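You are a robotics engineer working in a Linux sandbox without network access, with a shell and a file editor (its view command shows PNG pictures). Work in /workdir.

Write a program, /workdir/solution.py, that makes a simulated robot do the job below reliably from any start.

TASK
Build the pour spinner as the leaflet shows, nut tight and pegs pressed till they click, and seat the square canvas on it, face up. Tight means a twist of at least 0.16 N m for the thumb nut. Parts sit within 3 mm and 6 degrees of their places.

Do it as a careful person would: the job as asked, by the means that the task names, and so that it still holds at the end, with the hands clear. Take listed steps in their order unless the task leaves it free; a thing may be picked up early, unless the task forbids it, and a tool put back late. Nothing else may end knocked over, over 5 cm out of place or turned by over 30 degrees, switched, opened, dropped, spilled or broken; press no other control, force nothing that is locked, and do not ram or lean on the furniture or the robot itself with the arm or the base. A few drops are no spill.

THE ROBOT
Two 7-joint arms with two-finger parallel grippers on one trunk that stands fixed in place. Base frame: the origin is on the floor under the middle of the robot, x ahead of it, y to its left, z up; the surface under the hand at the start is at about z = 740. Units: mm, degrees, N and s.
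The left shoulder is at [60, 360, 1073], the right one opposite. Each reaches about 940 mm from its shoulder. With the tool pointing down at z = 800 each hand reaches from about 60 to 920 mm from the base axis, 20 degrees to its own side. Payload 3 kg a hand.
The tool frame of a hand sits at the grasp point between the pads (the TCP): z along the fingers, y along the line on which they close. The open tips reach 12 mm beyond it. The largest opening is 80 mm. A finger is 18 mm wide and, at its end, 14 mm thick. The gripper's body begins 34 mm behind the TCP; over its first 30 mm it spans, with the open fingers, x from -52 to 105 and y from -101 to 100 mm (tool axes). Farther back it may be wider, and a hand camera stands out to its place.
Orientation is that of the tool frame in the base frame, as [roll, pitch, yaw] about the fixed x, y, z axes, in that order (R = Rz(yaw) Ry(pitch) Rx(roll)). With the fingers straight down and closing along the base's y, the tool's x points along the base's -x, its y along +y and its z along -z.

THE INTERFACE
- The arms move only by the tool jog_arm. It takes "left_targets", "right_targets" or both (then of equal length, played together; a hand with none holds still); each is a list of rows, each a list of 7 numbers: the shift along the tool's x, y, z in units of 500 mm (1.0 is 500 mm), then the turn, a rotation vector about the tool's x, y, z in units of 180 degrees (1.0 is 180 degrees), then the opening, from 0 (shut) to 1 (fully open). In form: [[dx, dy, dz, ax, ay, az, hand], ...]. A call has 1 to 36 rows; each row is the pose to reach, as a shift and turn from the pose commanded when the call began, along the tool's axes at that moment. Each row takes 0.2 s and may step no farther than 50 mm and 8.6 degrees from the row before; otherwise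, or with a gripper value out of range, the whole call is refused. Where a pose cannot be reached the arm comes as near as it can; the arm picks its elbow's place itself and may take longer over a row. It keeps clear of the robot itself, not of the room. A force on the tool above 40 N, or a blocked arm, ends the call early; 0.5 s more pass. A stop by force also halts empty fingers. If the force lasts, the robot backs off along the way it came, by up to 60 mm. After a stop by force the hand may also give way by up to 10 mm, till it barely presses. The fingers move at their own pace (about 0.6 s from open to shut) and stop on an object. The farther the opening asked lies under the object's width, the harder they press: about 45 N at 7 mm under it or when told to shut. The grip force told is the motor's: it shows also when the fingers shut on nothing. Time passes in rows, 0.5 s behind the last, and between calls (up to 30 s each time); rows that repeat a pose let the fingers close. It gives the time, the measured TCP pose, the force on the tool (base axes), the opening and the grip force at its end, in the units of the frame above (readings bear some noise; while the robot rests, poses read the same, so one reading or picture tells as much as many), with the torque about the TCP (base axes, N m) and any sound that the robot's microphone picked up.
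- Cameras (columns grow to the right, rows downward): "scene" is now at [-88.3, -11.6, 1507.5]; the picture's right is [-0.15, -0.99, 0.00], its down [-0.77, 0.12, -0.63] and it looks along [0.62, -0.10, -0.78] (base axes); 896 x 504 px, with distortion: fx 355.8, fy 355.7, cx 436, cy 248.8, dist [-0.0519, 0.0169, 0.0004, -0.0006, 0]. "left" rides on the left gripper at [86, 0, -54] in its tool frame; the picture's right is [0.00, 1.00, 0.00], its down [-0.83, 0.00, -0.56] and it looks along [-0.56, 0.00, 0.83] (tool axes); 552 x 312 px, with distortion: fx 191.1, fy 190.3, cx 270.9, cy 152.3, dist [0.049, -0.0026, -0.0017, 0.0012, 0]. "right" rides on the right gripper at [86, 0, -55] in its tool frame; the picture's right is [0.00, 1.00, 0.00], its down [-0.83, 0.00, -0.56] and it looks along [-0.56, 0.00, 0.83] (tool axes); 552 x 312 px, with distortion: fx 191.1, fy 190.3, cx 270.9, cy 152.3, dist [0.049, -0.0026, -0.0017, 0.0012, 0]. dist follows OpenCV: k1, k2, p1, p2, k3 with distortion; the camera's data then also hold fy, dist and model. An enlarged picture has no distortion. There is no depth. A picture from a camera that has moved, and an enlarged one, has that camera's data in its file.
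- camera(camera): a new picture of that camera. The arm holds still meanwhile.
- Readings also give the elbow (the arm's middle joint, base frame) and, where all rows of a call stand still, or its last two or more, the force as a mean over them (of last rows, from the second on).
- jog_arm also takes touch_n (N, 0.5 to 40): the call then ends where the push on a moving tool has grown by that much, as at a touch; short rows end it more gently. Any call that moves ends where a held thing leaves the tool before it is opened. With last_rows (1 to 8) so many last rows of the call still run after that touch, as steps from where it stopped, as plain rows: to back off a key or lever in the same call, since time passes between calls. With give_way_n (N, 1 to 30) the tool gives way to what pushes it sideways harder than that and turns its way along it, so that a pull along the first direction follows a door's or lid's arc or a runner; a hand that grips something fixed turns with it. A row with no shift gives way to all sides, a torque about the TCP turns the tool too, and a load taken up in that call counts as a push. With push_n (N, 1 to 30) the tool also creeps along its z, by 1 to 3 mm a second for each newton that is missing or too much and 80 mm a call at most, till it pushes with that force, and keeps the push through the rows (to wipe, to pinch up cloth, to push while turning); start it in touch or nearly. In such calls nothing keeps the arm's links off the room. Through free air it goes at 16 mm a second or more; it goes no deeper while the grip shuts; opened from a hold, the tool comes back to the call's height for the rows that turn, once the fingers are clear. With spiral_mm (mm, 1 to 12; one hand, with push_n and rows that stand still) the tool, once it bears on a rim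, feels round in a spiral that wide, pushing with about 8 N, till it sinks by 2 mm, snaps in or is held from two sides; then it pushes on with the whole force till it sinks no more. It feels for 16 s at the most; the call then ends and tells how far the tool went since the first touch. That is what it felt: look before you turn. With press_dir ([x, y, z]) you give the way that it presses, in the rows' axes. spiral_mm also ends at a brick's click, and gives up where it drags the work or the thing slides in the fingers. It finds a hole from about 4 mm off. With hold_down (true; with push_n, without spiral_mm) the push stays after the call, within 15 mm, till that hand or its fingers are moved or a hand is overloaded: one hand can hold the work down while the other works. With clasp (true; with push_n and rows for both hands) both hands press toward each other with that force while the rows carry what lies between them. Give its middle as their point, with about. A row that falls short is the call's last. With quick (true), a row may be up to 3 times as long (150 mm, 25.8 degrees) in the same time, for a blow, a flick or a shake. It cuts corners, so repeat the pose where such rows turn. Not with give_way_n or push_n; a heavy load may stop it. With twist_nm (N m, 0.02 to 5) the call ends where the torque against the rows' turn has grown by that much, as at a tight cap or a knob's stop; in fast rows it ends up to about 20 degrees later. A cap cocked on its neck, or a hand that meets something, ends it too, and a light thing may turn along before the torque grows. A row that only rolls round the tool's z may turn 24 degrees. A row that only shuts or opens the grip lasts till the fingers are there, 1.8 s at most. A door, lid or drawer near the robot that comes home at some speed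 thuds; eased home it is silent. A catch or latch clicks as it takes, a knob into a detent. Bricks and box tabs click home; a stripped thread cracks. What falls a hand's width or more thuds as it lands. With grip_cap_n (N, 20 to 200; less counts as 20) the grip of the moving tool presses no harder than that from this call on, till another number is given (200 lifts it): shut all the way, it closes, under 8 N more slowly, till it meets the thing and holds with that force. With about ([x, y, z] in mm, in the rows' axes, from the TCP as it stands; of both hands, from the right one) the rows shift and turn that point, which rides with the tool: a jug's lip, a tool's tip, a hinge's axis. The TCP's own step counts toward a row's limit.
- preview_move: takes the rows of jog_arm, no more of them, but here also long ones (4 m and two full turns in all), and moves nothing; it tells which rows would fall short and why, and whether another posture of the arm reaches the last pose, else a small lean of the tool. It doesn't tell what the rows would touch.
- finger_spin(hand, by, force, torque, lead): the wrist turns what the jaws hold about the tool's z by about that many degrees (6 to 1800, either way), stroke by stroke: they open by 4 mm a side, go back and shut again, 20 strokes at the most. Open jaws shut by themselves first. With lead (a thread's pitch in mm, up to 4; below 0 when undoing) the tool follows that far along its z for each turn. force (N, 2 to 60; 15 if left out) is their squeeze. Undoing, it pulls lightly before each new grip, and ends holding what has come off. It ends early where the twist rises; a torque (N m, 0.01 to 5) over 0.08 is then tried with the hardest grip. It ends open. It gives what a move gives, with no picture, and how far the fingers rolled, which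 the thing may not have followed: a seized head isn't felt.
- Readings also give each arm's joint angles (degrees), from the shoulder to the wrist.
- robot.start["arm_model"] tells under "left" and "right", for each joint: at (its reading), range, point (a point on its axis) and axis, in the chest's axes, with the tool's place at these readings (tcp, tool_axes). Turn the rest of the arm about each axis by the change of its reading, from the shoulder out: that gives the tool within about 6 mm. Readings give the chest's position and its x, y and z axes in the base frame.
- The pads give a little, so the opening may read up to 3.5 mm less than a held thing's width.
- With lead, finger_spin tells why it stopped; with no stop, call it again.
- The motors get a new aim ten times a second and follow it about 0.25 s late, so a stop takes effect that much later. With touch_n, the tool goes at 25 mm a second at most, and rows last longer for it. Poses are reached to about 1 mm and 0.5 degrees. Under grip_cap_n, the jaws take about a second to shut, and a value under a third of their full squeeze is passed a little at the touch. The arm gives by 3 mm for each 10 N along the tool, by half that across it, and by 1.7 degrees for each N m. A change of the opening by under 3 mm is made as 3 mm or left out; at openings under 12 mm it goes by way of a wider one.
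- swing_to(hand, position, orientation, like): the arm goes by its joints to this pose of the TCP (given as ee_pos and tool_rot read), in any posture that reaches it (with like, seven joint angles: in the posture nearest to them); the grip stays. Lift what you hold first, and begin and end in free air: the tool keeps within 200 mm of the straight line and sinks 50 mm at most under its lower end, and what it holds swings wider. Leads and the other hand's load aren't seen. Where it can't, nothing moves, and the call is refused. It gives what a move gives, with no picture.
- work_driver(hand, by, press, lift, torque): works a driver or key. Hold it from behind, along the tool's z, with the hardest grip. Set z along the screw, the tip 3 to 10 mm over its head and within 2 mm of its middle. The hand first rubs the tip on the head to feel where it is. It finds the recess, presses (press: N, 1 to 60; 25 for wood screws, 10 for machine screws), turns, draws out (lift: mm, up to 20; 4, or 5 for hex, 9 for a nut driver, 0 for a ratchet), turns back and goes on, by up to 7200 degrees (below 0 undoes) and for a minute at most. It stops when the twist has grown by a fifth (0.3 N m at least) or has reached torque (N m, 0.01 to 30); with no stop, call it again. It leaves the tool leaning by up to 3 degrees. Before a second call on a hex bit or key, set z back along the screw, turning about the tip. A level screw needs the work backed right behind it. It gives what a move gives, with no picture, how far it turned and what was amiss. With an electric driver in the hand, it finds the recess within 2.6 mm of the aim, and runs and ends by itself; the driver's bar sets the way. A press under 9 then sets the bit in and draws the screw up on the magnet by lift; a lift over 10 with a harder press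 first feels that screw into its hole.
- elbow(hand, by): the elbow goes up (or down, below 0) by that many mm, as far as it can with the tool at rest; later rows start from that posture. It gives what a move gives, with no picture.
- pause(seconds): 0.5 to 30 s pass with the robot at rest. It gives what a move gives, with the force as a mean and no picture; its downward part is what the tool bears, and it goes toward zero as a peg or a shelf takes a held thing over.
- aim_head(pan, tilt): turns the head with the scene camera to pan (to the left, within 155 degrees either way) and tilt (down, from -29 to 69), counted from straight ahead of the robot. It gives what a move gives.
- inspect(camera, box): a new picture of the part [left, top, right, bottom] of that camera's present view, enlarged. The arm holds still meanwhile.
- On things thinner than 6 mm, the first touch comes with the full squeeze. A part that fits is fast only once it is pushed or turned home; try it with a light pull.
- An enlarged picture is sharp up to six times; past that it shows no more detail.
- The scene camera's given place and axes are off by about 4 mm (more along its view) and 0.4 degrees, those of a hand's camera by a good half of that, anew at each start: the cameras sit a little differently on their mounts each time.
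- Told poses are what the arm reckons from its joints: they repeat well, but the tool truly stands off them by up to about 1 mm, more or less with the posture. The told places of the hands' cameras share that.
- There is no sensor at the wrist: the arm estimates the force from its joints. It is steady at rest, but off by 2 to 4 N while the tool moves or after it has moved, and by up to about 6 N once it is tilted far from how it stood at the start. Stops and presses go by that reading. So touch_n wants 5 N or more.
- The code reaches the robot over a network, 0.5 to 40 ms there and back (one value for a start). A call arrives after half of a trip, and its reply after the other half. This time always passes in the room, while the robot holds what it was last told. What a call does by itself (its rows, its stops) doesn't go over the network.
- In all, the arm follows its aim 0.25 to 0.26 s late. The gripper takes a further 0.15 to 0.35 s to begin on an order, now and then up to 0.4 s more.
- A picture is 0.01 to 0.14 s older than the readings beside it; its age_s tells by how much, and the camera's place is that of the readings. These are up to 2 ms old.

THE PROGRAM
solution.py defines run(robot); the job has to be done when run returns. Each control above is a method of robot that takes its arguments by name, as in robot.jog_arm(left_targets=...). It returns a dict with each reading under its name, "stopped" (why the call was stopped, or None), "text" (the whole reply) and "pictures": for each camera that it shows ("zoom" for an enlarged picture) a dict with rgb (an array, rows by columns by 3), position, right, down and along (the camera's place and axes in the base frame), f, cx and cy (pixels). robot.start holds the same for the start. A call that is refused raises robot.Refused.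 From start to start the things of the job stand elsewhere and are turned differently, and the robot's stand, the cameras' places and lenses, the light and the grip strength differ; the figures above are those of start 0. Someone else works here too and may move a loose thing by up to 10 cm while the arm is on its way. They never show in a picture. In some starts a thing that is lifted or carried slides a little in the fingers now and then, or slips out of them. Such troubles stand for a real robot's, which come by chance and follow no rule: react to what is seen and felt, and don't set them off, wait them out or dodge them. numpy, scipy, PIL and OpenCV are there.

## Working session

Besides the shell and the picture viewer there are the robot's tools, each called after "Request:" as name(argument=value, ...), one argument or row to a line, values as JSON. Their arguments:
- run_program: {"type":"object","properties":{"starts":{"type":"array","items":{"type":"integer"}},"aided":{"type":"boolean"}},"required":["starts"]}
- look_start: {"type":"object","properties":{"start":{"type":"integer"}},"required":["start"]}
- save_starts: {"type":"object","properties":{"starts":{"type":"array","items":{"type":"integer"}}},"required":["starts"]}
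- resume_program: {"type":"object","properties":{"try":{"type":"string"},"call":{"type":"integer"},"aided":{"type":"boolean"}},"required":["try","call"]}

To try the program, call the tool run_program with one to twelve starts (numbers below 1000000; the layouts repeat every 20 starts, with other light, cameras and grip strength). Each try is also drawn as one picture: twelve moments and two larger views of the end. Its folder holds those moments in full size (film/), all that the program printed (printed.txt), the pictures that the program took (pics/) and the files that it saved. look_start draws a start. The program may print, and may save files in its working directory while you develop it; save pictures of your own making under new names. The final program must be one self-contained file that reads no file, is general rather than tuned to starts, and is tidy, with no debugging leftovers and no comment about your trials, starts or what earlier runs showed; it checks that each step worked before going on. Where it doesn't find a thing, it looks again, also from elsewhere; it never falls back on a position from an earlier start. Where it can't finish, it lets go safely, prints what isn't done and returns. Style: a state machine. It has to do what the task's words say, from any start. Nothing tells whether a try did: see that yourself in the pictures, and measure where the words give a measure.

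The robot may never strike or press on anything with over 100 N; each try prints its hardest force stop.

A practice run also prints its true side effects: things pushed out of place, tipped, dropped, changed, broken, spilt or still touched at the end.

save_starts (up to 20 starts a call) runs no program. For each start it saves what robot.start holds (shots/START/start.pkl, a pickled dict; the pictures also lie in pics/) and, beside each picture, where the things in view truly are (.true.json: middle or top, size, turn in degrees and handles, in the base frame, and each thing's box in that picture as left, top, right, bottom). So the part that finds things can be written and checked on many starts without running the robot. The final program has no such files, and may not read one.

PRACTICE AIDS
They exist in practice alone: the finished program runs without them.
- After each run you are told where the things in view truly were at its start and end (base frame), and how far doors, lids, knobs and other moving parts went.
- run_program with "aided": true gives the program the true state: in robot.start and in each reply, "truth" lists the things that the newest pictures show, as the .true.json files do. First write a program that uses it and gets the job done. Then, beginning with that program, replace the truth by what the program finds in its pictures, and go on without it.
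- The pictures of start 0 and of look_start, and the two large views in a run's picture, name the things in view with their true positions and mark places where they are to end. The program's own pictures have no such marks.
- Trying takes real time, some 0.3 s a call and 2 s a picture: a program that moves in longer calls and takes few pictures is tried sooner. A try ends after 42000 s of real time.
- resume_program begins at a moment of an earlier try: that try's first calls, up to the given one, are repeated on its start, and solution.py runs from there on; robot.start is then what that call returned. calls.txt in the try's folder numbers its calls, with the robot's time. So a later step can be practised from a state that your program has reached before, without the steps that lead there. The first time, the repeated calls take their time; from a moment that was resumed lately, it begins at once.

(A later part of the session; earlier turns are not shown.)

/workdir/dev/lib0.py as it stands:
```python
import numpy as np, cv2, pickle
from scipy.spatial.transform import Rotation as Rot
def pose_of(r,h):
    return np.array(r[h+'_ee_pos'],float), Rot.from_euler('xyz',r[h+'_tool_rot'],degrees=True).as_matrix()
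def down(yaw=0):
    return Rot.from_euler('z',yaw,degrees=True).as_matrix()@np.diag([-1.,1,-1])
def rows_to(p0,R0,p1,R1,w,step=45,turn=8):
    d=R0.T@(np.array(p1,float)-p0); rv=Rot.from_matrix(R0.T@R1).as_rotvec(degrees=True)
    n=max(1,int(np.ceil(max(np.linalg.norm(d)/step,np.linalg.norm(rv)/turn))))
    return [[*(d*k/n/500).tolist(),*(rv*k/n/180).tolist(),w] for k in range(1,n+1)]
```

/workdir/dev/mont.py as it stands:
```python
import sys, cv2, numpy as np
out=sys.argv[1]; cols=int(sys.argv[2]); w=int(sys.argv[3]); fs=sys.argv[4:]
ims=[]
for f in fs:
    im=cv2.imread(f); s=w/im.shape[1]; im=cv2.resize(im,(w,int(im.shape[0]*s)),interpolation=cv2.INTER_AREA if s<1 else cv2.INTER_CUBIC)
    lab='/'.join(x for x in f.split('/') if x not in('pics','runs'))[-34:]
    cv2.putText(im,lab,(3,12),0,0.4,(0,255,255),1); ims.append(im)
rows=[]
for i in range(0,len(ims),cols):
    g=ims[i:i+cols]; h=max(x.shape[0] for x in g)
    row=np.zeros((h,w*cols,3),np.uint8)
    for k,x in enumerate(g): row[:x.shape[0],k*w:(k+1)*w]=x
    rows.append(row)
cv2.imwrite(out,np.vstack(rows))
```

View /workdir/pics/m.png

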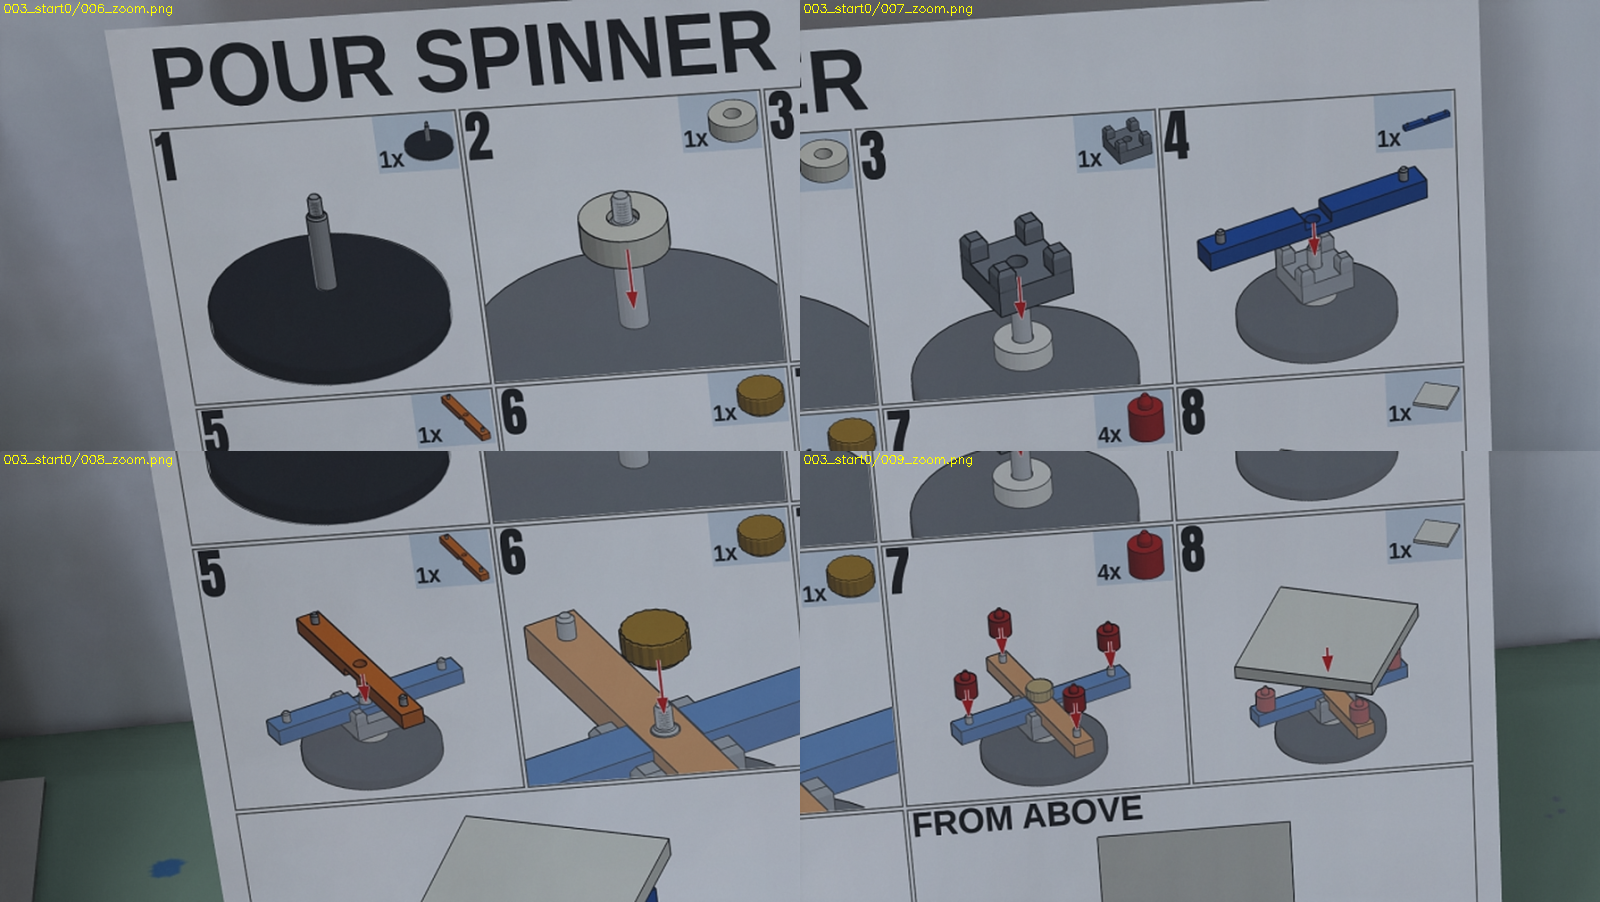

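```bash
cd /workdir; python3 dev/mont.py pics/m.png 2 800 runs/003_start0/pics/0{11,12,13,14}_zoom.png; python3 - <<'EOF'
import json,glob,pickle
keep=['spinner base','thrust ring','slotted hub','blue spinner arm','orange spinner arm','square canvas','canvas rest','thumb nut','canvas peg']
for s in range(10):
    seen={}
    for f in glob.glob(f'shots/{s}/pics/*.true.json'):
        for t in json.load(open(f))['things']:
            seen[(t['name'],tuple(t.get('centre',t.get('top',[]))))]=t
    d=pickle.load(open(f'shots/{s}/start.pkl','rb'))
    print('start',s,d['left_ee_pos'],d['right_ee_pos'],d['chest position'],d['pictures']['scene']['position'],d['pictures']['scene']['f'],d['pictures']['left']['f'],d['head pan, tilt'])
    for k,t in sorted(seen.items()):
        if t['name'] in keep: print('   ',t['name'],[int(x) for x in t['centre']],[int(x) for x in t['size']],t['yaw'],t['tilt'],{a:b for a,b in t.items() if a not in('name','centre','size','yaw','tilt','box','foot_top_z')} or '')
    print('    others:',sorted({k[0] for k in seen if k[0] not in keep}))
EOF
```

```text
start 0 [622.5, 175.3, 1022.9] [572.8, -305.1, 1010.0] [0.1, 0.0, 1073.1] [ -88.3  -11.6 1507.5] 355.8 191.1 [-8.7, 51.2]
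    blue spinner arm [567, 65, 753] [208, 24, 26] -1.0 0 
    canvas peg [356, -45, 752] [24, 24, 29] 66.0 90 
    canvas peg [461, -343, 752] [24, 24, 29] 35.0 90 
    canvas peg [662, 168, 752] [24, 24, 29] 112.0 90 
    canvas peg [722, -133, 752] [24, 24, 29] -120.0 90 
    canvas rest [630, -332, 757] [86, 190, 35] -93.0 0 
    orange spinner arm [630, 115, 753] [208, 24, 26] 3.0 0 
    slotted hub [373, -226, 754] [50, 50, 29] 141.0 0 
    square canvas [630, -332, 783] [180, 180, 16] -93.0 0 
    thrust ring [392, 100, 746] [36, 34, 12] 77.0 0 
    thumb nut [488, -221, 747] [30, 30, 14] -94.0 0 
    others: ['battery cap', 'long whisk', 'red-tipped battery', 'whisk holder']
start 1 [406.8, 54.5, 1067.0] [551.6, -402.1, 995.5] [-0.0, -0.0, 1073.2] [ -89.1  -11.4 1506.3] 394.2 191.1 [-8.6, 52.1]
    blue spinner arm [608, 2, 753] [208, 24, 26] 3.0 0 
    canvas peg [350, 16, 752] [24, 24, 29] 69.0 90 
    canvas peg [444, -33, 752] [24, 24, 29] 119.0 90 
    canvas peg [495, -264, 752] [24, 24, 29] -27.0 90 
    canvas peg [617, -282, 752] [24, 24, 29] 164.0 90 
    canvas rest [646, -412, 757] [86, 190, 35] -89.0 0 
    orange spinner arm [568, 77, 753] [208, 24, 26] 4.0 0 
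    slotted hub [499, -421, 754] [50, 50, 29] -130.0 0 
    spinner base [610, -140, 780] [140, 140, 81] -90.0 0 
    square canvas [646, -412, 783] [180, 180, 16] -89.0 0 
    thrust ring [426, -182, 746] [36, 34, 12] -27.0 0 
    thumb nut [393, -326, 747] [30, 30, 14] 157.0 0 
    others: ['battery cap', 'green mixing beaker', 'long whisk', 'whisk holder']
start 2 [606.3, 310.5, 1086.1] [582.1, -266.8, 1056.7] [0.0, 0.1, 1073.2] [ -87.9  -14.8 1508.8] 334.9 191.1 [-11.0, 50.3]
    blue spinner arm [606, 94, 753] [208, 24, 26] 3.0 0 
    canvas peg [401, 26, 752] [24, 24, 29] -34.0 90 
    canvas peg [437, 129, 752] [24, 24, 29] 66.0 90 
    canvas peg [495, 174, 752] [24, 24, 29] 74.0 90 
    canvas peg [501, -120, 752] [24, 24, 29] 132.0 90 
    canvas rest [592, -260, 757] [86, 190, 35] -87.0 0 
    orange spinner arm [719, 148, 753] [208, 24, 26] 0.0 0 
    slotted hub [367, -168, 754] [50, 50, 29] -87.0 0 
    square canvas [592, -260, 783] [180, 180, 16] -87.0 0 
    thrust ring [456, 34, 746] [36, 34, 12] 75.0 0 
    thumb nut [587, 217, 747] [30, 30, 14] 114.0 0 
    others: ['green mixing beaker', 'long whisk', 'red-tipped battery', 'whisk holder']
start 3 [627.7, 188.3, 1058.4] [490.7, -311.9, 1075.9] [-0.1, -0.0, 1073.1] [ -92.   -25.3 1507.1] 422.0 191.1 [-19.4, 51.5]
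    blue spinner arm [597, -10, 753] [208, 24, 26] 11.0 0 
    canvas peg [432, 81, 752] [24, 24, 29] -125.0 90 
    canvas peg [484, -135, 752] [24, 24, 29] 180.0 90 
    canvas peg [498, -201, 752] [24, 24, 29] -71.0 90 
    canvas peg [527, 84, 752] [24, 24, 29] 8.0 90 
    orange spinner arm [701, 78, 753] [208, 24, 26] -165.0 0 
    slotted hub [412, -371, 754] [50, 50, 29] 147.0 0 
    square canvas [606, -396, 783] [180, 180, 16] -69.0 0 
    thrust ring [725, -84, 746] [36, 34, 12] -39.0 0 
    thumb nut [448, -39, 747] [30, 30, 14] -128.0 0 
    others: ['battery cap', 'green mixing beaker', 'long whisk', 'red-tipped battery', 'whisk holder']
start 4 [525.6, 102.4, 1033.9] [504.1, -393.3, 1019.0] [0.1, -0.1, 1073.1] [ -88.3  -16.1 1508.7] 418.8 191.1 [-12.0, 50.4]
    blue spinner arm [632, 27, 753] [208, 24, 26] -5.0 0 
    canvas peg [413, -64, 752] [24, 24, 29] -69.0 90 
    canvas peg [521, -49, 752] [24, 24, 29] -16.0 90 
    canvas peg [539, -130, 752] [24, 24, 29] -29.0 90 
    canvas peg [555, -220, 752] [24, 24, 29] 72.0 90 
    canvas rest [686, -299, 757] [86, 190, 35] -95.0 0 
    orange spinner arm [622, 101, 753] [208, 24, 26] -2.0 0 
    slotted hub [359, -206, 754] [50, 50, 29] -105.0 0 
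    square canvas [686, -299, 783] [180, 180, 16] -95.0 0 
    thrust ring [442, 115, 746] [36, 34, 12] 33.0 0 
    thumb nut [716, 155, 747] [30, 30, 14] 29.0 0 
    others: ['battery cap', 'green mixing beaker', 'long whisk', 'red-tipped battery', 'whisk holder']
start 5 [541.3, 180.4, 1080.3] [518.8, -383.4, 1027.9] [0.1, -0.1, 1073.0] [ -86.1  -18.7 1512.6] 361.2 191.1 [-13.5, 47.5]
    blue spinner arm [686, 3, 753] [208, 24, 26] -3.0 0 
    canvas peg [490, -54, 752] [24, 24, 29] 15.0 90 
    canvas peg [498, -124, 752] [24, 24, 29] 50.0 90 
    canvas peg [522, -208, 752] [24, 24, 29] 88.0 90 
    canvas peg [551, -81, 752] [24, 24, 29] -4.0 90 
    canvas rest [712, -378, 757] [86, 190, 35] -120.0 0 
    orange spinner arm [740, 90, 753] [208, 24, 26] 2.0 0 
    slotted hub [436, -265, 754] [50, 50, 29] -165.0 0 
    square canvas [712, -378, 783] [180, 180, 16] -120.0 0 
    thrust ring [513, 107, 746] [36, 34, 12] -169.0 0 
    thumb nut [594, 78, 747] [30, 30, 14] 9.0 0 
    others: ['battery cap', 'green mixing beaker', 'long whisk', 'red-tipped battery', 'whisk holder']
start 6 [488.6, 187.7, 1056.9] [536.2, -225.8, 981.7] [0.0, -0.1, 1073.2] [ -89.6   -7.4 1505.1] 338.8 191.1 [-5.6, 53.1]
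    blue spinner arm [621, 106, 753] [208, 24, 26] 6.0 0 
    canvas peg [448, 104, 752] [24, 24, 29] 17.0 90 
    canvas peg [453, -312, 752] [24, 24, 29] 132.0 90 
    canvas peg [602, 57, 752] [24, 24, 29] 180.0 90 
    canvas peg [605, 180, 752] [24, 24, 29] -99.0 90 
    canvas rest [590, -284, 757] [86, 190, 35] -89.0 0 
    orange spinner arm [344, -21, 753] [208, 24, 26] 64.0 0 
    slotted hub [478, -109, 754] [50, 50, 29] 28.0 0 
    spinner base [610, -40, 780] [140, 140, 81] -90.0 0 
    square canvas [590, -284, 783] [180, 180, 16] -89.0 0 
    thrust ring [491, 193, 746] [36, 34, 12] 173.0 0 
    thumb nut [737, -23, 747] [30, 30, 14] 27.0 0 
    others: ['battery cap', 'green mixing beaker', 'long whisk', 'red-tipped battery']
start 7 [673.6, 20.7, 1028.2] [459.9, -378.9, 1061.9] [-0.1, -0.1, 1072.9] [ -88.7  -12.7 1507.1] 391.4 191.1 [-9.6, 51.5]
    blue spinner arm [628, 9, 753] [208, 24, 26] -4.0 0 
    canvas peg [336, 41, 752] [24, 24, 29] 83.0 90 
    canvas peg [386, -210, 752] [24, 24, 29] -160.0 90 
    canvas peg [452, -199, 752] [24, 24, 29] 43.0 90 
    canvas peg [530, -288, 752] [24, 24, 29] 151.0 90 
    canvas rest [625, -398, 757] [86, 190, 35] -74.0 0 
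    orange spinner arm [684, 97, 753] [208, 24, 26] 6.0 0 
    slotted hub [426, 4, 754] [50, 50, 29] 142.0 0 
    spinner base [610, -140, 780] [140, 140, 81] -90.0 0 
    square canvas [625, -398, 783] [180, 180, 16] -74.0 0 
    thrust ring [393, -126, 746] [36, 34, 12] 87.0 0 
    thumb nut [667, -254, 747] [30, 30, 14] 140.0 0 
    others: ['long whisk', 'red-tipped battery', 'spinner leaflet', 'whisk holder']
start 8 [569.1, 109.0, 1036.1] [487.4, -338.1, 1034.3] [0.1, -0.1, 1072.9] [ -87.9  -13.8 1508.4] 409.5 191.1 [-10.3, 50.6]
    blue spinner arm [617, 84, 753] [208, 24, 26] -4.0 0 
    canvas peg [435, -103, 752] [24, 24, 29] -89.0 90 
    canvas peg [487, -81, 752] [24, 24, 29] -35.0 90 
    canvas peg [665, 139, 752] [24, 24, 29] -74.0 90 
    canvas peg [708, -108, 752] [24, 24, 29] -90.0 90 
    canvas rest [602, -269, 757] [86, 190, 35] -112.0 0 
    orange spinner arm [421, 117, 753] [208, 24, 26] 110.0 0 
    slotted hub [368, -46, 754] [50, 50, 29] -113.0 0 
    spinner base [610, -40, 780] [140, 140, 81] -90.0 0 
    square canvas [602, -269, 783] [180, 180, 16] -112.0 0 
    thrust ring [728, -16, 746] [36, 34, 12] 30.0 0 
    thumb nut [586, 219, 747] [30, 30, 14] -123.0 0 
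    others: ['battery cap', 'long whisk', 'red-tipped battery', 'whisk holder']
start 9 [680.5, 136.6, 1042.4] [563.6, -319.9, 1055.8] [-0.2, 0.1, 1073.2] [ -88.   -10.2 1507.6] 391.4 191.1 [-7.7, 51.2]
    blue spinner arm [570, 98, 753] [208, 24, 26] 3.0 0 
    canvas peg [364, 52, 752] [24, 24, 29] -39.0 90 
    canvas peg [382, 162, 752] [24, 24, 29] 150.0 90 
    canvas peg [488, -93, 752] [24, 24, 29] -72.0 90 
    canvas peg [549, -160, 752] [24, 24, 29] -76.0 90 
    canvas rest [624, -311, 757] [86, 190, 35] -70.0 0 
    orange spinner arm [629, 197, 753] [208, 24, 26] -1.0 0 
    slotted hub [486, 1, 754] [50, 50, 29] -72.0 0 
    spinner base [610, -40, 780] [140, 140, 81] -90.0 0 
    square canvas [624, -311, 783] [180, 180, 16] -70.0 0 
    thrust ring [485, -205, 746] [36, 34, 12] -84.0 0 
    thumb nut [406, 107, 747] [30, 30, 14] -178.0 0 
    others: ['long whisk', 'red-tipped battery', 'spinner leaflet', 'whisk holder']
```

View /workdir/pics/m.png

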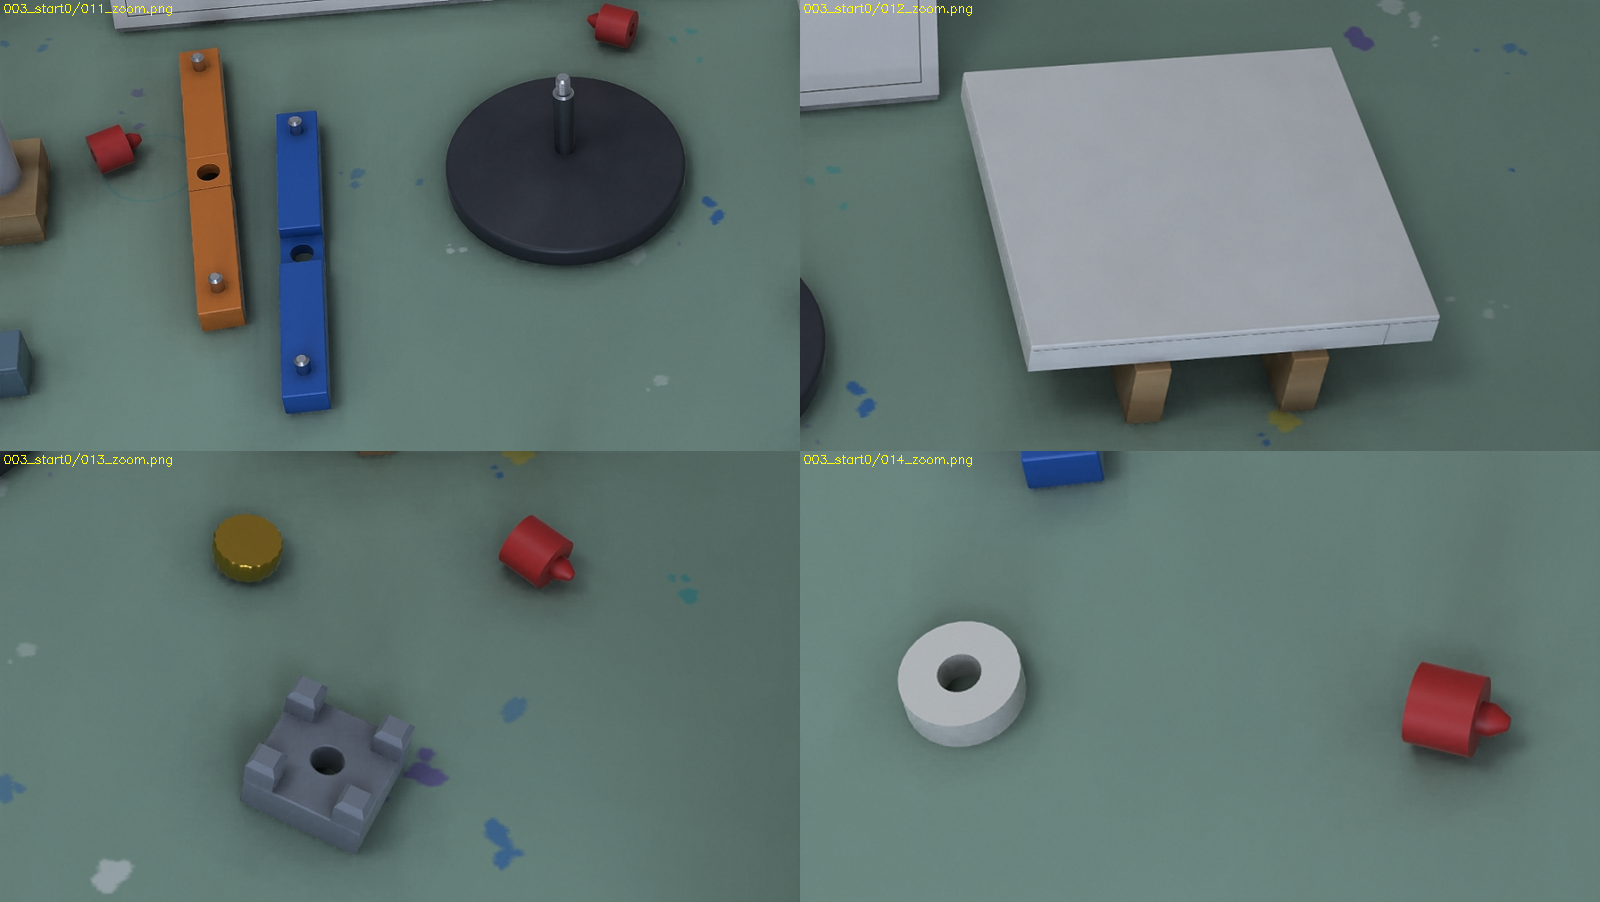

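```bash
cd /workdir; python3 dev/mont.py pics/m.png 2 800 shots/{2,3,4,5,6,7,8,9}/pics/000_scene.png; python3 - <<'EOF'
import json,glob,pickle
seen={}
for s in range(10):
    for f in glob.glob(f'shots/{s}/pics/*.true.json'):
        for t in json.load(open(f))['things']:
            if t['name'] in('spinner leaflet','long whisk','green mixing beaker','battery cap'): seen[(t['name'],s)]=(t['centre'],t['size'],t['yaw'],t['tilt'],t['foot_top_z'])
for k,v in sorted(seen.items()): print(k,v)
EOF
```

```text
('battery cap', 0) ([510.0, 235.0, 752.0], [42.0, 26.0, 24.0], -90.0, 0, [740.0, 764.0])
('battery cap', 1) ([510.0, 185.0, 752.0], [42.0, 26.0, 24.0], -90.0, 0, [740.0, 764.0])
('battery cap', 3) ([510.0, 185.0, 752.0], [42.0, 26.0, 24.0], -90.0, 0, [740.0, 764.0])
('battery cap', 4) ([560.0, 235.0, 752.0], [42.0, 26.0, 24.0], -90.0, 0, [740.0, 764.0])
('battery cap', 5) ([610.0, 185.0, 752.0], [42.0, 26.0, 24.0], -90.0, 0, [740.0, 764.0])
('battery cap', 6) ([510.0, 285.0, 752.0], [42.0, 26.0, 24.0], -90.0, 0, [740.0, 764.0])
('battery cap', 8) ([510.0, 285.0, 752.0], [42.0, 26.0, 24.0], -90.0, 0, [740.0, 764.0])
('green mixing beaker', 1) ([510.0, 270.0, 779.0], [59.0, 58.0, 78.0], -90.0, 0, [740.0, 818.0])
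('green mixing beaker', 2) ([510.0, 370.0, 779.0], [59.0, 58.0, 78.0], -90.0, 0, [740.0, 818.0])
('green mixing beaker', 3) ([510.0, 270.0, 779.0], [59.0, 58.0, 78.0], -90.0, 0, [740.0, 818.0])
('green mixing beaker', 4) ([560.0, 320.0, 779.0], [59.0, 58.0, 78.0], -90.0, 0, [740.0, 818.0])
('green mixing beaker', 5) ([610.0, 270.0, 779.0], [59.0, 58.0, 78.0], -90.0, 0, [740.0, 818.0])
('green mixing beaker', 6) ([510.0, 370.0, 779.0], [59.0, 58.0, 78.0], -90.0, 0, [740.0, 818.0])
('long whisk', 0) ([635.0, 233.0, 841.0], [23.0, 23.0, 142.0], -90.0, 0, [770.0, 912.0])
('long whisk', 1) ([635.0, 183.0, 841.0], [23.0, 23.0, 142.0], -90.0, 0, [770.0, 912.0])
('long whisk', 2) ([635.0, 283.0, 841.0], [23.0, 23.0, 142.0], -90.0, 0, [770.0, 912.0])
('long whisk', 3) ([635.0, 183.0, 841.0], [23.0, 23.0, 142.0], -90.0, 0, [770.0, 912.0])
('long whisk', 4) ([685.0, 233.0, 841.0], [23.0, 23.0, 142.0], -90.0, 0, [770.0, 912.0])
('long whisk', 5) ([735.0, 183.0, 841.0], [23.0, 23.0, 142.0], -90.0, 0, [770.0, 912.0])
('long whisk', 6) ([635.0, 283.0, 841.0], [23.0, 23.0, 142.0], -90.0, 0, [770.0, 912.0])
('long whisk', 7) ([635.0, 183.0, 841.0], [23.0, 23.0, 142.0], -90.0, 0, [770.0, 912.0])
('long whisk', 8) ([635.0, 283.0, 841.0], [23.0, 23.0, 142.0], -90.0, 0, [770.0, 912.0])
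('long whisk', 9) ([635.0, 283.0, 841.0], [23.0, 23.0, 142.0], -90.0, 0, [770.0, 912.0])
('spinner leaflet', 7) ([877.0, -165.0, 873.0], [420.0, 193.0, 265.0], -91.0, 0, [740.0, 1005.0])
('spinner leaflet', 9) ([859.0, -3.0, 873.0], [420.0, 193.0, 265.0], -88.0, 0, [740.0, 1005.0])
```

View /workdir/pics/m.png

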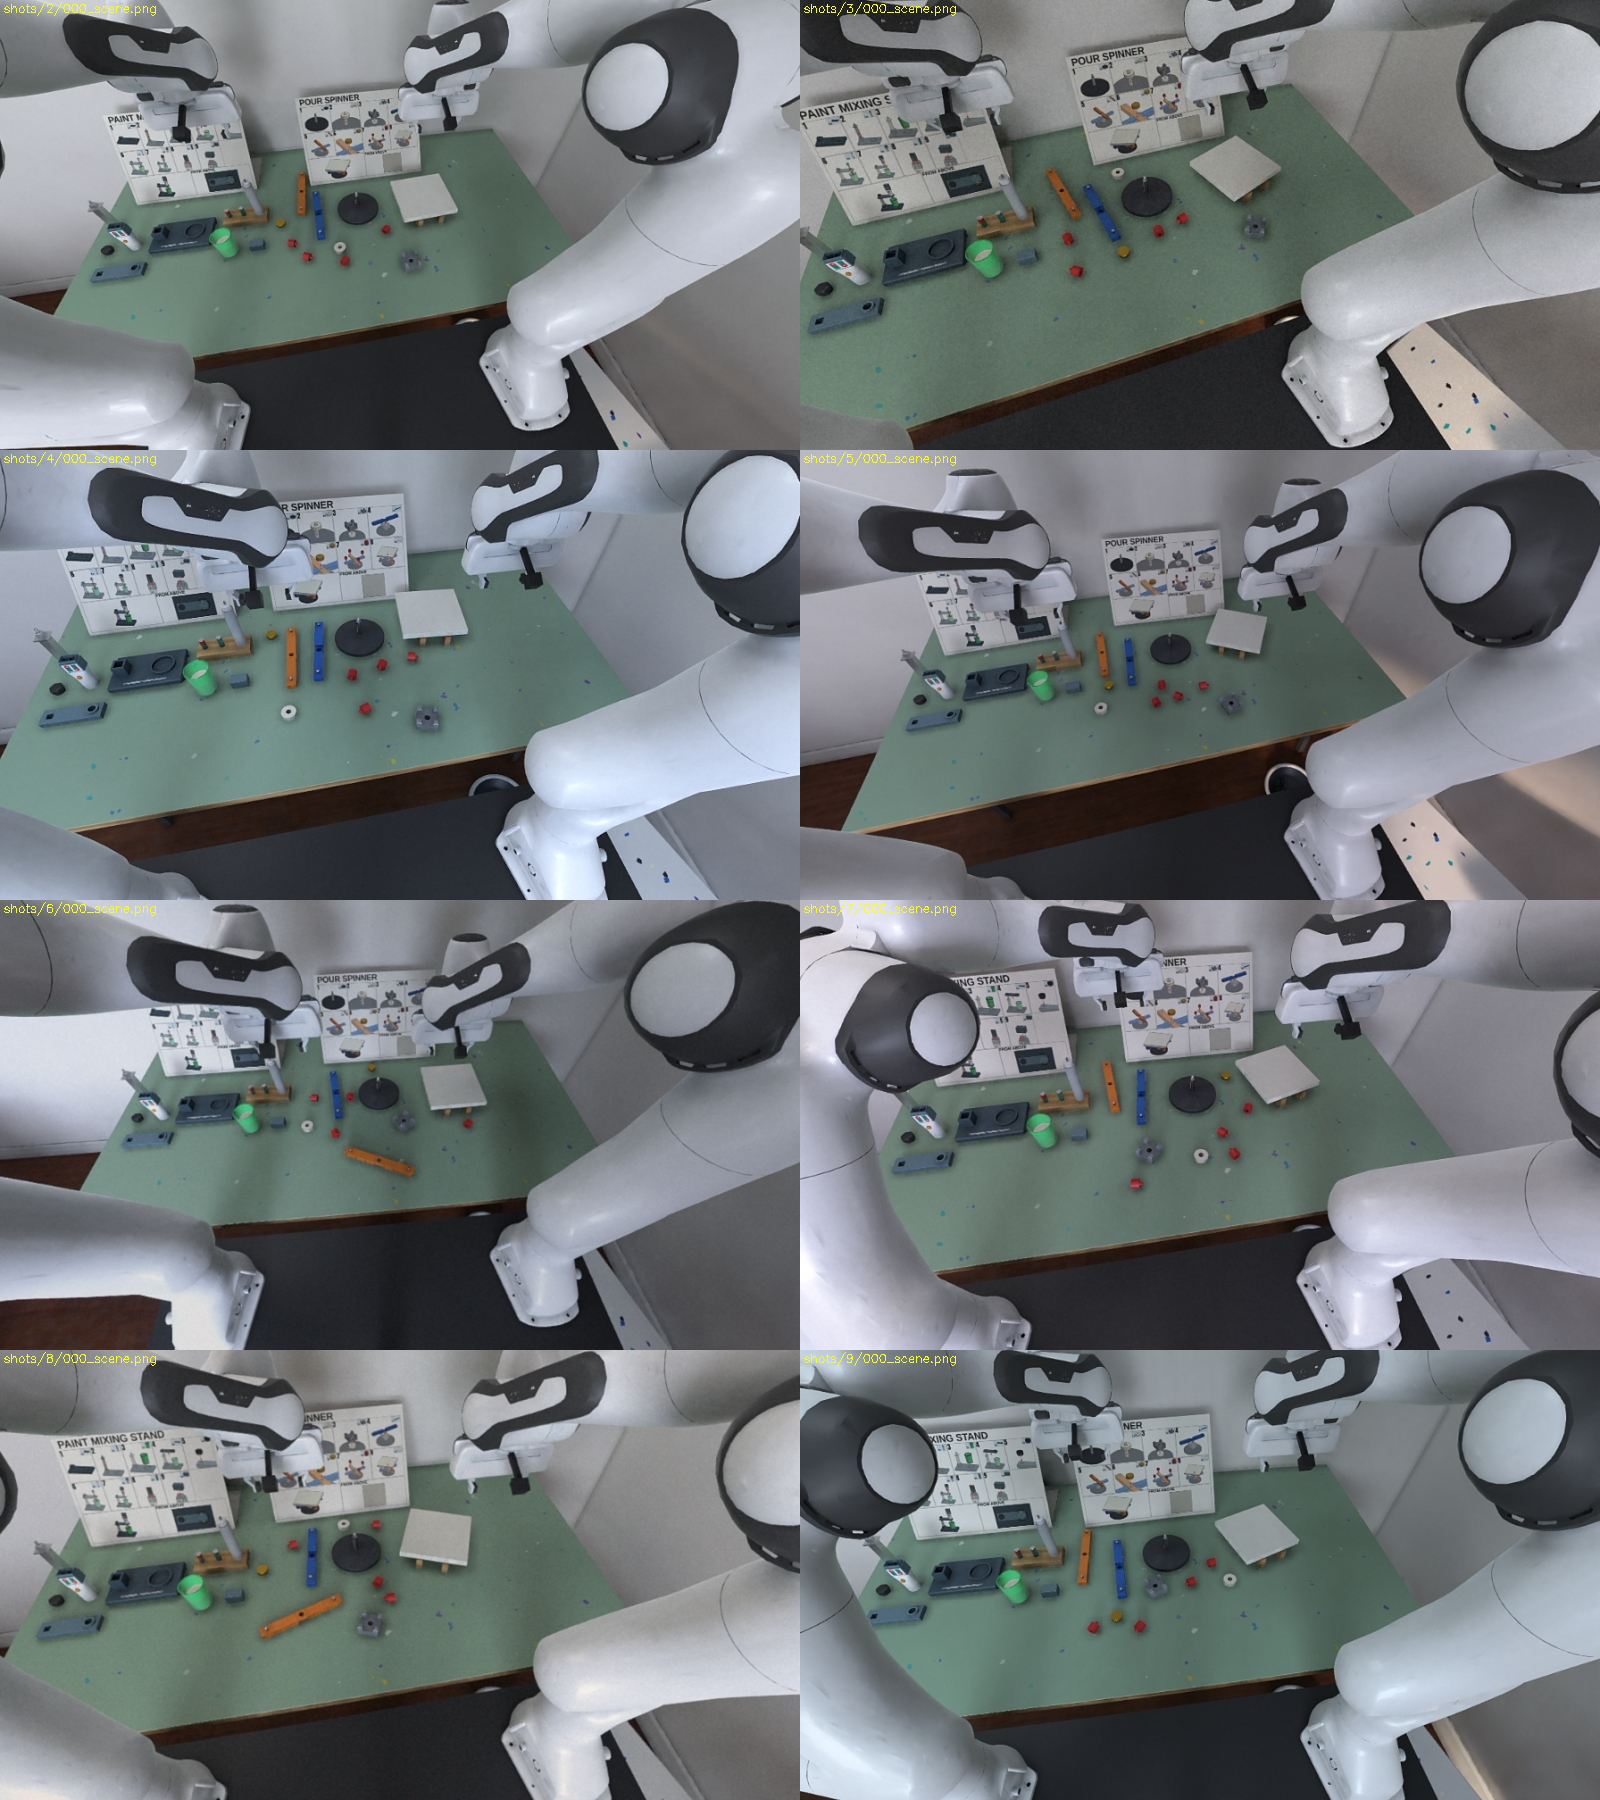

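```bash
cd /workdir; cat >> dev/lib0.py <<'EOF'
class Dev:
    def __init__(s,robot):
        s.robot=robot; s.r=robot.start; s.w={h:min(1,robot.start[h+'_width']/80) for h in('left','right')}; s.log=[]
    def pose(s,h): return pose_of(s.r,h)
    def go(s,h,p,R,w=None,**kw):
        if w is not None: s.w[h]=w/80
        p0,R0=s.pose(h); rows=rows_to(p0,R0,p,R,s.w[h],kw.pop('step',45),kw.pop('turn',8))
        s.r=s.robot.jog_arm(**{h+'_targets':rows},**kw)
        p1,R1=s.pose(h)
        print('go',np.round(p,1),'err',np.round(p1-p,1),np.round(Rot.from_matrix(R1@R.T).as_rotvec(degrees=True),1),s.r['stopped'],'F',s.r[h+'_ft_force'],'w',s.r[h+'_width'],s.r[h+'_finger_force'])
        return s.r
    def zoom(s,h,P,rad,tag):
        p,R=s.pose(h); c=p+R@np.array([86,0,-54.5]); A=R@np.array([[0,1,0],[-.8265,0,-.563],[-.563,0,.8265]]).T
        q=A.T@(np.array(P)-c); x,y=q[:2]/q[2]; k=1+.049*(x*x+y*y); u,v=270.9+191*x*k,152.3+190.3*y*k
        hh=max(26,191*rad/q[2]); ww=hh*552/312
        u=np.clip(u,ww,552-ww); v=np.clip(v,hh,312-hh)
        r=s.robot.inspect(camera=h,box=[int(u-ww),int(v-hh),int(u+ww),int(v+hh)])
        s.log.append(dict(tag=tag,pic=r['pictures']['zoom'],pose=(p,R),read={k:v for k,v in s.r.items() if k!='pictures'})); print(tag,r['text'],r['pictures']['zoom']['rgb'].shape,list(r.keys()))
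    def shot(s,h,tag):
        r=s.robot.camera(camera=h); s.log.append(dict(tag=tag,pic=r['pictures'][h],pose=s.pose(h) if h!='scene' else None,read={k:v for k,v in s.r.items() if k!='pictures'}))
    def save(s): pickle.dump(s.log,open('log.pkl','wb'))
EOF
cat dev/lib0.py > solution.py; cat >> solution.py <<'EOF'
def run(robot):
    d=Dev(robot); h='right'
    d.go('left',[400,560,1080],down(0))
    B=np.array([610,-90,740.])
    d.go(h,B+[0,0,200],down(0)); d.shot(h,'full'); d.zoom(h,B+[0,0,30],85,'base')
    for yaw in (0,60,120,-60,-100):
        d.go(h,B+[0,0,130],down(yaw)); d.zoom(h,B+[0,0,35],75,'base'); d.zoom(h,B+[0,0,65],20,'tip')
    d.go(h,B+[0,0,100],down(0)); d.shot(h,'full'); d.zoom(h,B+[0,0,65],15,'tip')
    for name,P,rad in (('hub',[373,-226,754],40),('ring',[392,100,746],25),('peg',[356,-45,752],22),('nut',[488,-221,747],22)):
        for yaw in (0,70,-70):
            d.go(h,[P[0],P[1],860],down(yaw)) if yaw==0 else 0
            d.go(h,[P[0],P[1],815],down(yaw)); d.zoom(h,P,rad,name)
        d.go(h,[P[0],P[1],860],down(0))
    for name,P in (('blue',[567,65,753]),('orange',[630,115,753])):
        d.go(h,[P[0],P[1]-10,900],down(90)); d.zoom(h,P,75,name)
        d.go(h,[P[0],P[1]-10,830],down(90)); d.zoom(h,P,70,name); d.zoom(h,P,25,name); d.zoom(h,np.array(P)+[-92,0,5],20,name)
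        d.go(h,[P[0],P[1]-10,900],down(90))
    P=np.array([400,-130,900])
    for w in (80,40,10):
        d.go(h,P,down(0),w); d.go(h,P,down(0),w); d.zoom(h,P,36,'fingers')
    print(robot.preview_move(right_targets=[[-1.2,0,0,0,0,0,1]])['text'])
    print(robot.preview_move(right_targets=[[0,0,0,0,-0.5,0,1]]))
    d.save()
EOF
```

```text
(no output)
```

Request:
run_program(
  starts=[0],
)

```text
start 0: the program ran to its end; ended at 84 s after 79 calls; force stops 0; side effects: none; picture: runs/004_start0/film.png
truly, at the start (base frame, mm): thrust ring middle [392.0, 100.0, 746.0], turned 77.0 degrees; slotted hub middle [373.0, -226.0, 754.0], turned 141.0 degrees; blue spinner arm middle [567.0, 65.0, 753.0], turned -1.0 degrees; orange spinner arm middle [630.0, 115.0, 753.0], turned 3.0 degrees; square canvas middle [630.0, -332.0, 783.0], turned -93.0 degrees; thumb nut middle [488.0, -221.0, 747.0], turned -94.0 degrees; canvas peg middle [662.0, 168.0, 752.0], turned 112.0 degrees; canvas peg middle [356.0, -45.0, 752.0], turned 66.0 degrees; canvas peg middle [722.0, -133.0, 752.0], turned -120.0 degrees; canvas peg middle [461.0, -343.0, 752.0], turned 35.0 degrees; long whisk middle [635.0, 233.0, 841.0], turned -90.0 degrees; canvas rest middle [630.0, -332.0, 757.0], turned -93.0 degrees; red-tipped battery middle [635.0, 285.0, 771.0], turned -90.0 degrees; whisk holder middle [635.0, 280.0, 814.0], turned -90.0 degrees; battery cap middle [510.0, 235.0, 752.0], turned -90.0 degrees; red-tipped battery middle [635.0, 330.0, 771.0], turned -90.0 degrees
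truly, at the end (base frame, mm): thrust ring middle [392.0, 100.0, 746.0], turned 77.0 degrees; slotted hub middle [373.0, -226.0, 754.0], turned 141.0 degrees; blue spinner arm middle [567.0, 65.0, 753.0], turned -1.0 degrees; orange spinner arm middle [630.0, 115.0, 753.0], turned 3.0 degrees; square canvas middle [630.0, -332.0, 783.0], turned -93.0 degrees; thumb nut middle [488.0, -221.0, 747.0], turned -94.0 degrees; canvas peg middle [662.0, 168.0, 752.0], turned 112.0 degrees; canvas peg middle [356.0, -45.0, 752.0], turned 66.0 degrees; canvas peg middle [722.0, -133.0, 752.0], turned -120.0 degrees; canvas peg middle [461.0, -343.0, 752.0], turned 35.0 degrees; spinner base middle [610.0, -90.0, 780.0], turned -90.0 degrees; canvas rest middle [630.0, -332.0, 757.0], turned -93.0 degrees; mixer arm middle [485.0, 634.0, 750.0], turned -90.0 degrees; mixer stand base middle [595.0, 474.0, 764.0], turned -90.0 degrees; green mixing beaker middle [510.0, 320.0, 779.0], turned -90.0 degrees; battery cap middle [510.0, 235.0, 752.0], turned -90.0 degrees
ue 5.31 times; it has an f, cx and cy of its own (315, 552, 3) ['stopped', 'text', '5.31 times; it has an f, cx and cy of its own', 'pictures']
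blue 6.07 times; it has an f, cx and cy of its own (315, 552, 3) ['stopped', 'text', '6.07 times; it has an f, cx and cy of its own', 'pictures']
go [567  55 900] err [ 0.9  0.2 -0.8] [-0.1 -0.   0.3] None F [0.0, -0.6, -1.0] w 80.1 0.0
go [630 105 900] err [-0.3 -0.6  0.5] [ 0.   0.5 -0.2] None F [-1.7, -0.7, 0.8] w 80.1 0.0
orange 2.45 times; it has an f, cx and cy of its own (315, 552, 3) ['stopped', 'text', '2.45 times; it has an f, cx and cy of its own', 'pictures']
go [630 105 830] err [ 1.3  1.1 -0.2] [ 0.1 -0.3 -0.2] None F [-0.8, 0.5, -0.2] w 80.1 0.1
orange 1.90 times; it has an f, cx and cy of its own (315, 552, 3) ['stopped', 'text', '1.90 times; it has an f, cx and cy of its own', 'pictures']
orange 5.28 times; it has an f, cx and cy of its own (315, 552, 3) ['stopped', 'text', '5.28 times; it has an f, cx and cy of its own', 'pictures']
orange 6.07 times; it has an f, cx and cy of its own (315, 552, 3) ['stopped', 'text', '6.07 times; it has an f, cx and cy of its own', 'pictures']
go [630 105 900] err [-0.1 -0.9 -0.5] [ 0.1 -0.2  0.3] None F [-1.5, -0.3, -0.3] w 80.1 0.2
go [ 400 -130  900] err [-0.5  0.4  1.3] [0.1 0.  0.1] None F [-0.9, -0.6, 0.0] w 80.1 0.2
go [ 400 -130  900] err [ 0.2  0.2 -0.1] [-0.3  0.1 -0.1] None F [-1.7, -0.1, 0.4] w 80.1 0.1
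fingers 2.17 times; it has an f, cx and cy of its own (315, 552, 3) ['stopped', 'text', '2.17 times; it has an f, cx and cy of its own', 'pictures']
go [ 400 -130  900] err [-0.5  0.1  0.6] [ 0.2  0.1 -0.1] None F [-1.4, -0.2, 0.2] w 40.0 0.1
go [ 400 -130  900] err [ 0.5  0.2 -0.7] [-0.3  0.1  0. ] None F [-1.2, -0.2, 0.2] w 40.0 0.0
fingers 2.15 times; it has an f, cx and cy of its own (315, 552, 3) ['stopped', 'text', '2.15 times; it has an f, cx and cy of its own', 'pictures']
go [ 400 -130  900] err [ 0.1 -0.3 -0.2] [ 0.2  0.1 -0.1] None F [-1.3, -0.4, 0.0] w 9.9 0.1
go [ 400 -130  900] err [ 0.1 -0.2 -0.2] [ 0.2  0.1 -0.1] None F [-1.3, -0.2, -0.1] w 9.9 0.1
fingers 2.16 times; it has an f, cx and cy of its own (315, 552, 3) ['stopped', 'text', '2.16 times; it has an f, cx and cy of its own', 'pictures']
right hand would fall short: row 1 (row 1: the arm is stretched; short by 167.0 mm and 0.0 degrees; no clear posture reaches the last pose from here)
{'stopped': None, 'text': 'every row is in reach', 'every row is in reach': '', 'pictures': {}}
```

```bash
cd /workdir; grep '^go' runs/004_start0/printed.txt | head -24; ls runs/004_start0; fs=($(ls runs/004_start0/pics/*.png | tail -n +4)); python3 dev/mont.py pics/m.png 3 552 ${fs[@]:0:6} ${fs[@]:12:2} ${fs[@]:14:2} ${fs[@]:17:1} ${fs[@]:20:4}; python3 dev/mont.py pics/m2.png 3 552 ${fs[@]:27:3} ${fs[@]:31:6}
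```

```text
go [ 400  560 1080] err [-0.1  0.2 -0.2] [-0.1 -0.1 -0. ] None F [-1.0, -0.5, 0.3] w 80.1 0.0
go [610. -90. 940.] err [0.4 0.5 0.1] [-0.1  0.  -0.1] None F [-0.8, -0.2, 0.9] w 80.1 0.0
go [610. -90. 870.] err [-0.3 -0.1 -0.2] [ 0.  -0.1  0. ] None F [-1.0, 0.9, 0.9] w 80.1 0.1
go [610. -90. 870.] err [-0.4  0.2 -0.8] [0.1 0.2 0.4] None F [-1.3, -0.1, 1.2] w 80.1 0.0
go [610. -90. 870.] err [ 0.7 -1.4  0. ] [ 0.  -0.1 -0.3] None F [0.5, 0.0, -1.3] w 80.1 0.0
go [610. -90. 870.] err [-0.5  0.3  0.4] [ 0.1  0.3 -0.1] None F [-1.3, 0.6, 0.6] w 80.1 0.1
go [610. -90. 870.] err [0.6 0.5 0.6] [ 0.2 -0.1 -0.1] None F [0.2, -0.5, -0.5] w 80.1 0.0
go [610. -90. 840.] err [-0.6 -0.5 -0.8] [-0.4  0.2  0.5] None F [-0.2, -1.1, 0.7] w 80.1 0.0
go [ 373 -226  860] err [ 0.2  2.3 -1.2] [ 0.1 -0.1 -0.5] None F [-1.4, -0.4, -0.8] w 80.1 0.1
go [ 373 -226  815] err [0.7 0.1 0.5] [ 0.1 -0.1  0. ] None F [0.0, -0.3, 1.2] w 80.1 0.0
go [ 373 -226  815] err [-1.1 -1.1 -0.3] [0.1 0.1 0.2] None F [0.5, 0.3, 0.4] w 80.1 0.0
go [ 373 -226  815] err [-0.3  0.6  0. ] [-0.2 -0.1 -0. ] None F [0.0, 0.2, -1.0] w 80.1 0.1
go [ 373 -226  860] err [ 0.  -0.5  0.3] [-0.3 -0.1  0.4] None F [-1.2, 1.4, -1.7] w 80.1 0.0
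go [392 100 860] err [ 2.3 -0.1  1.2] [ 0.2 -0.  -0.3] None F [-1.2, -0.9, -0.7] w 80.1 0.0
go [392 100 815] err [ 0.6  0.5 -0.5] [ 0.2 -0.  -0.3] None F [-0.6, -0.5, 0.1] w 80.1 0.0
go [392 100 815] err [-0.5  0.2  0.5] [-0.4  0.1  0.4] None F [0.1, -0.4, 0.1] w 80.1 0.1
go [392 100 815] err [ 0.3 -0.6  0.1] [ 0.5  0.1 -0.1] None F [-0.7, -0.7, 0.3] w 80.1 0.0
go [392 100 860] err [ 0.  -0.2  0.2] [-0.5 -0.1 -0. ] None F [-2.2, 0.1, -1.2] w 80.1 0.0
go [356 -45 860] err [-1.   0.1 -0.9] [ 0.2 -0.2  0. ] None F [1.3, -0.4, -0.7] w 80.1 0.2
go [356 -45 815] err [ 0.3  0.6 -0.2] [-0. -0.  0.] None F [0.3, 0.5, 0.5] w 80.1 0.1
go [356 -45 815] err [ 0.  -0.1 -0.2] [-0.2  0.1  0.1] None F [-1.7, -1.2, -1.0] w 80.1 0.2
go [356 -45 815] err [ 0.1 -0.2  0.5] [ 0.4 -0.2 -0.4] None F [-0.9, -0.5, -0.6] w 80.1 0.0
go [356 -45 860] err [ 0.1 -0.1 -0.3] [-0.1  0.1  0.6] None F [-0.1, -0.5, -2.0] w 80.1 0.1
go [ 488 -221  860] err [-1.5 -0.6  0.6] [ 0.1  0.3 -0.2] None F [-1.3, 0.2, 0.4] w 80.1 0.0
calls.txt
film
film.png
log.pkl
pics
printed.txt
solution.py
```

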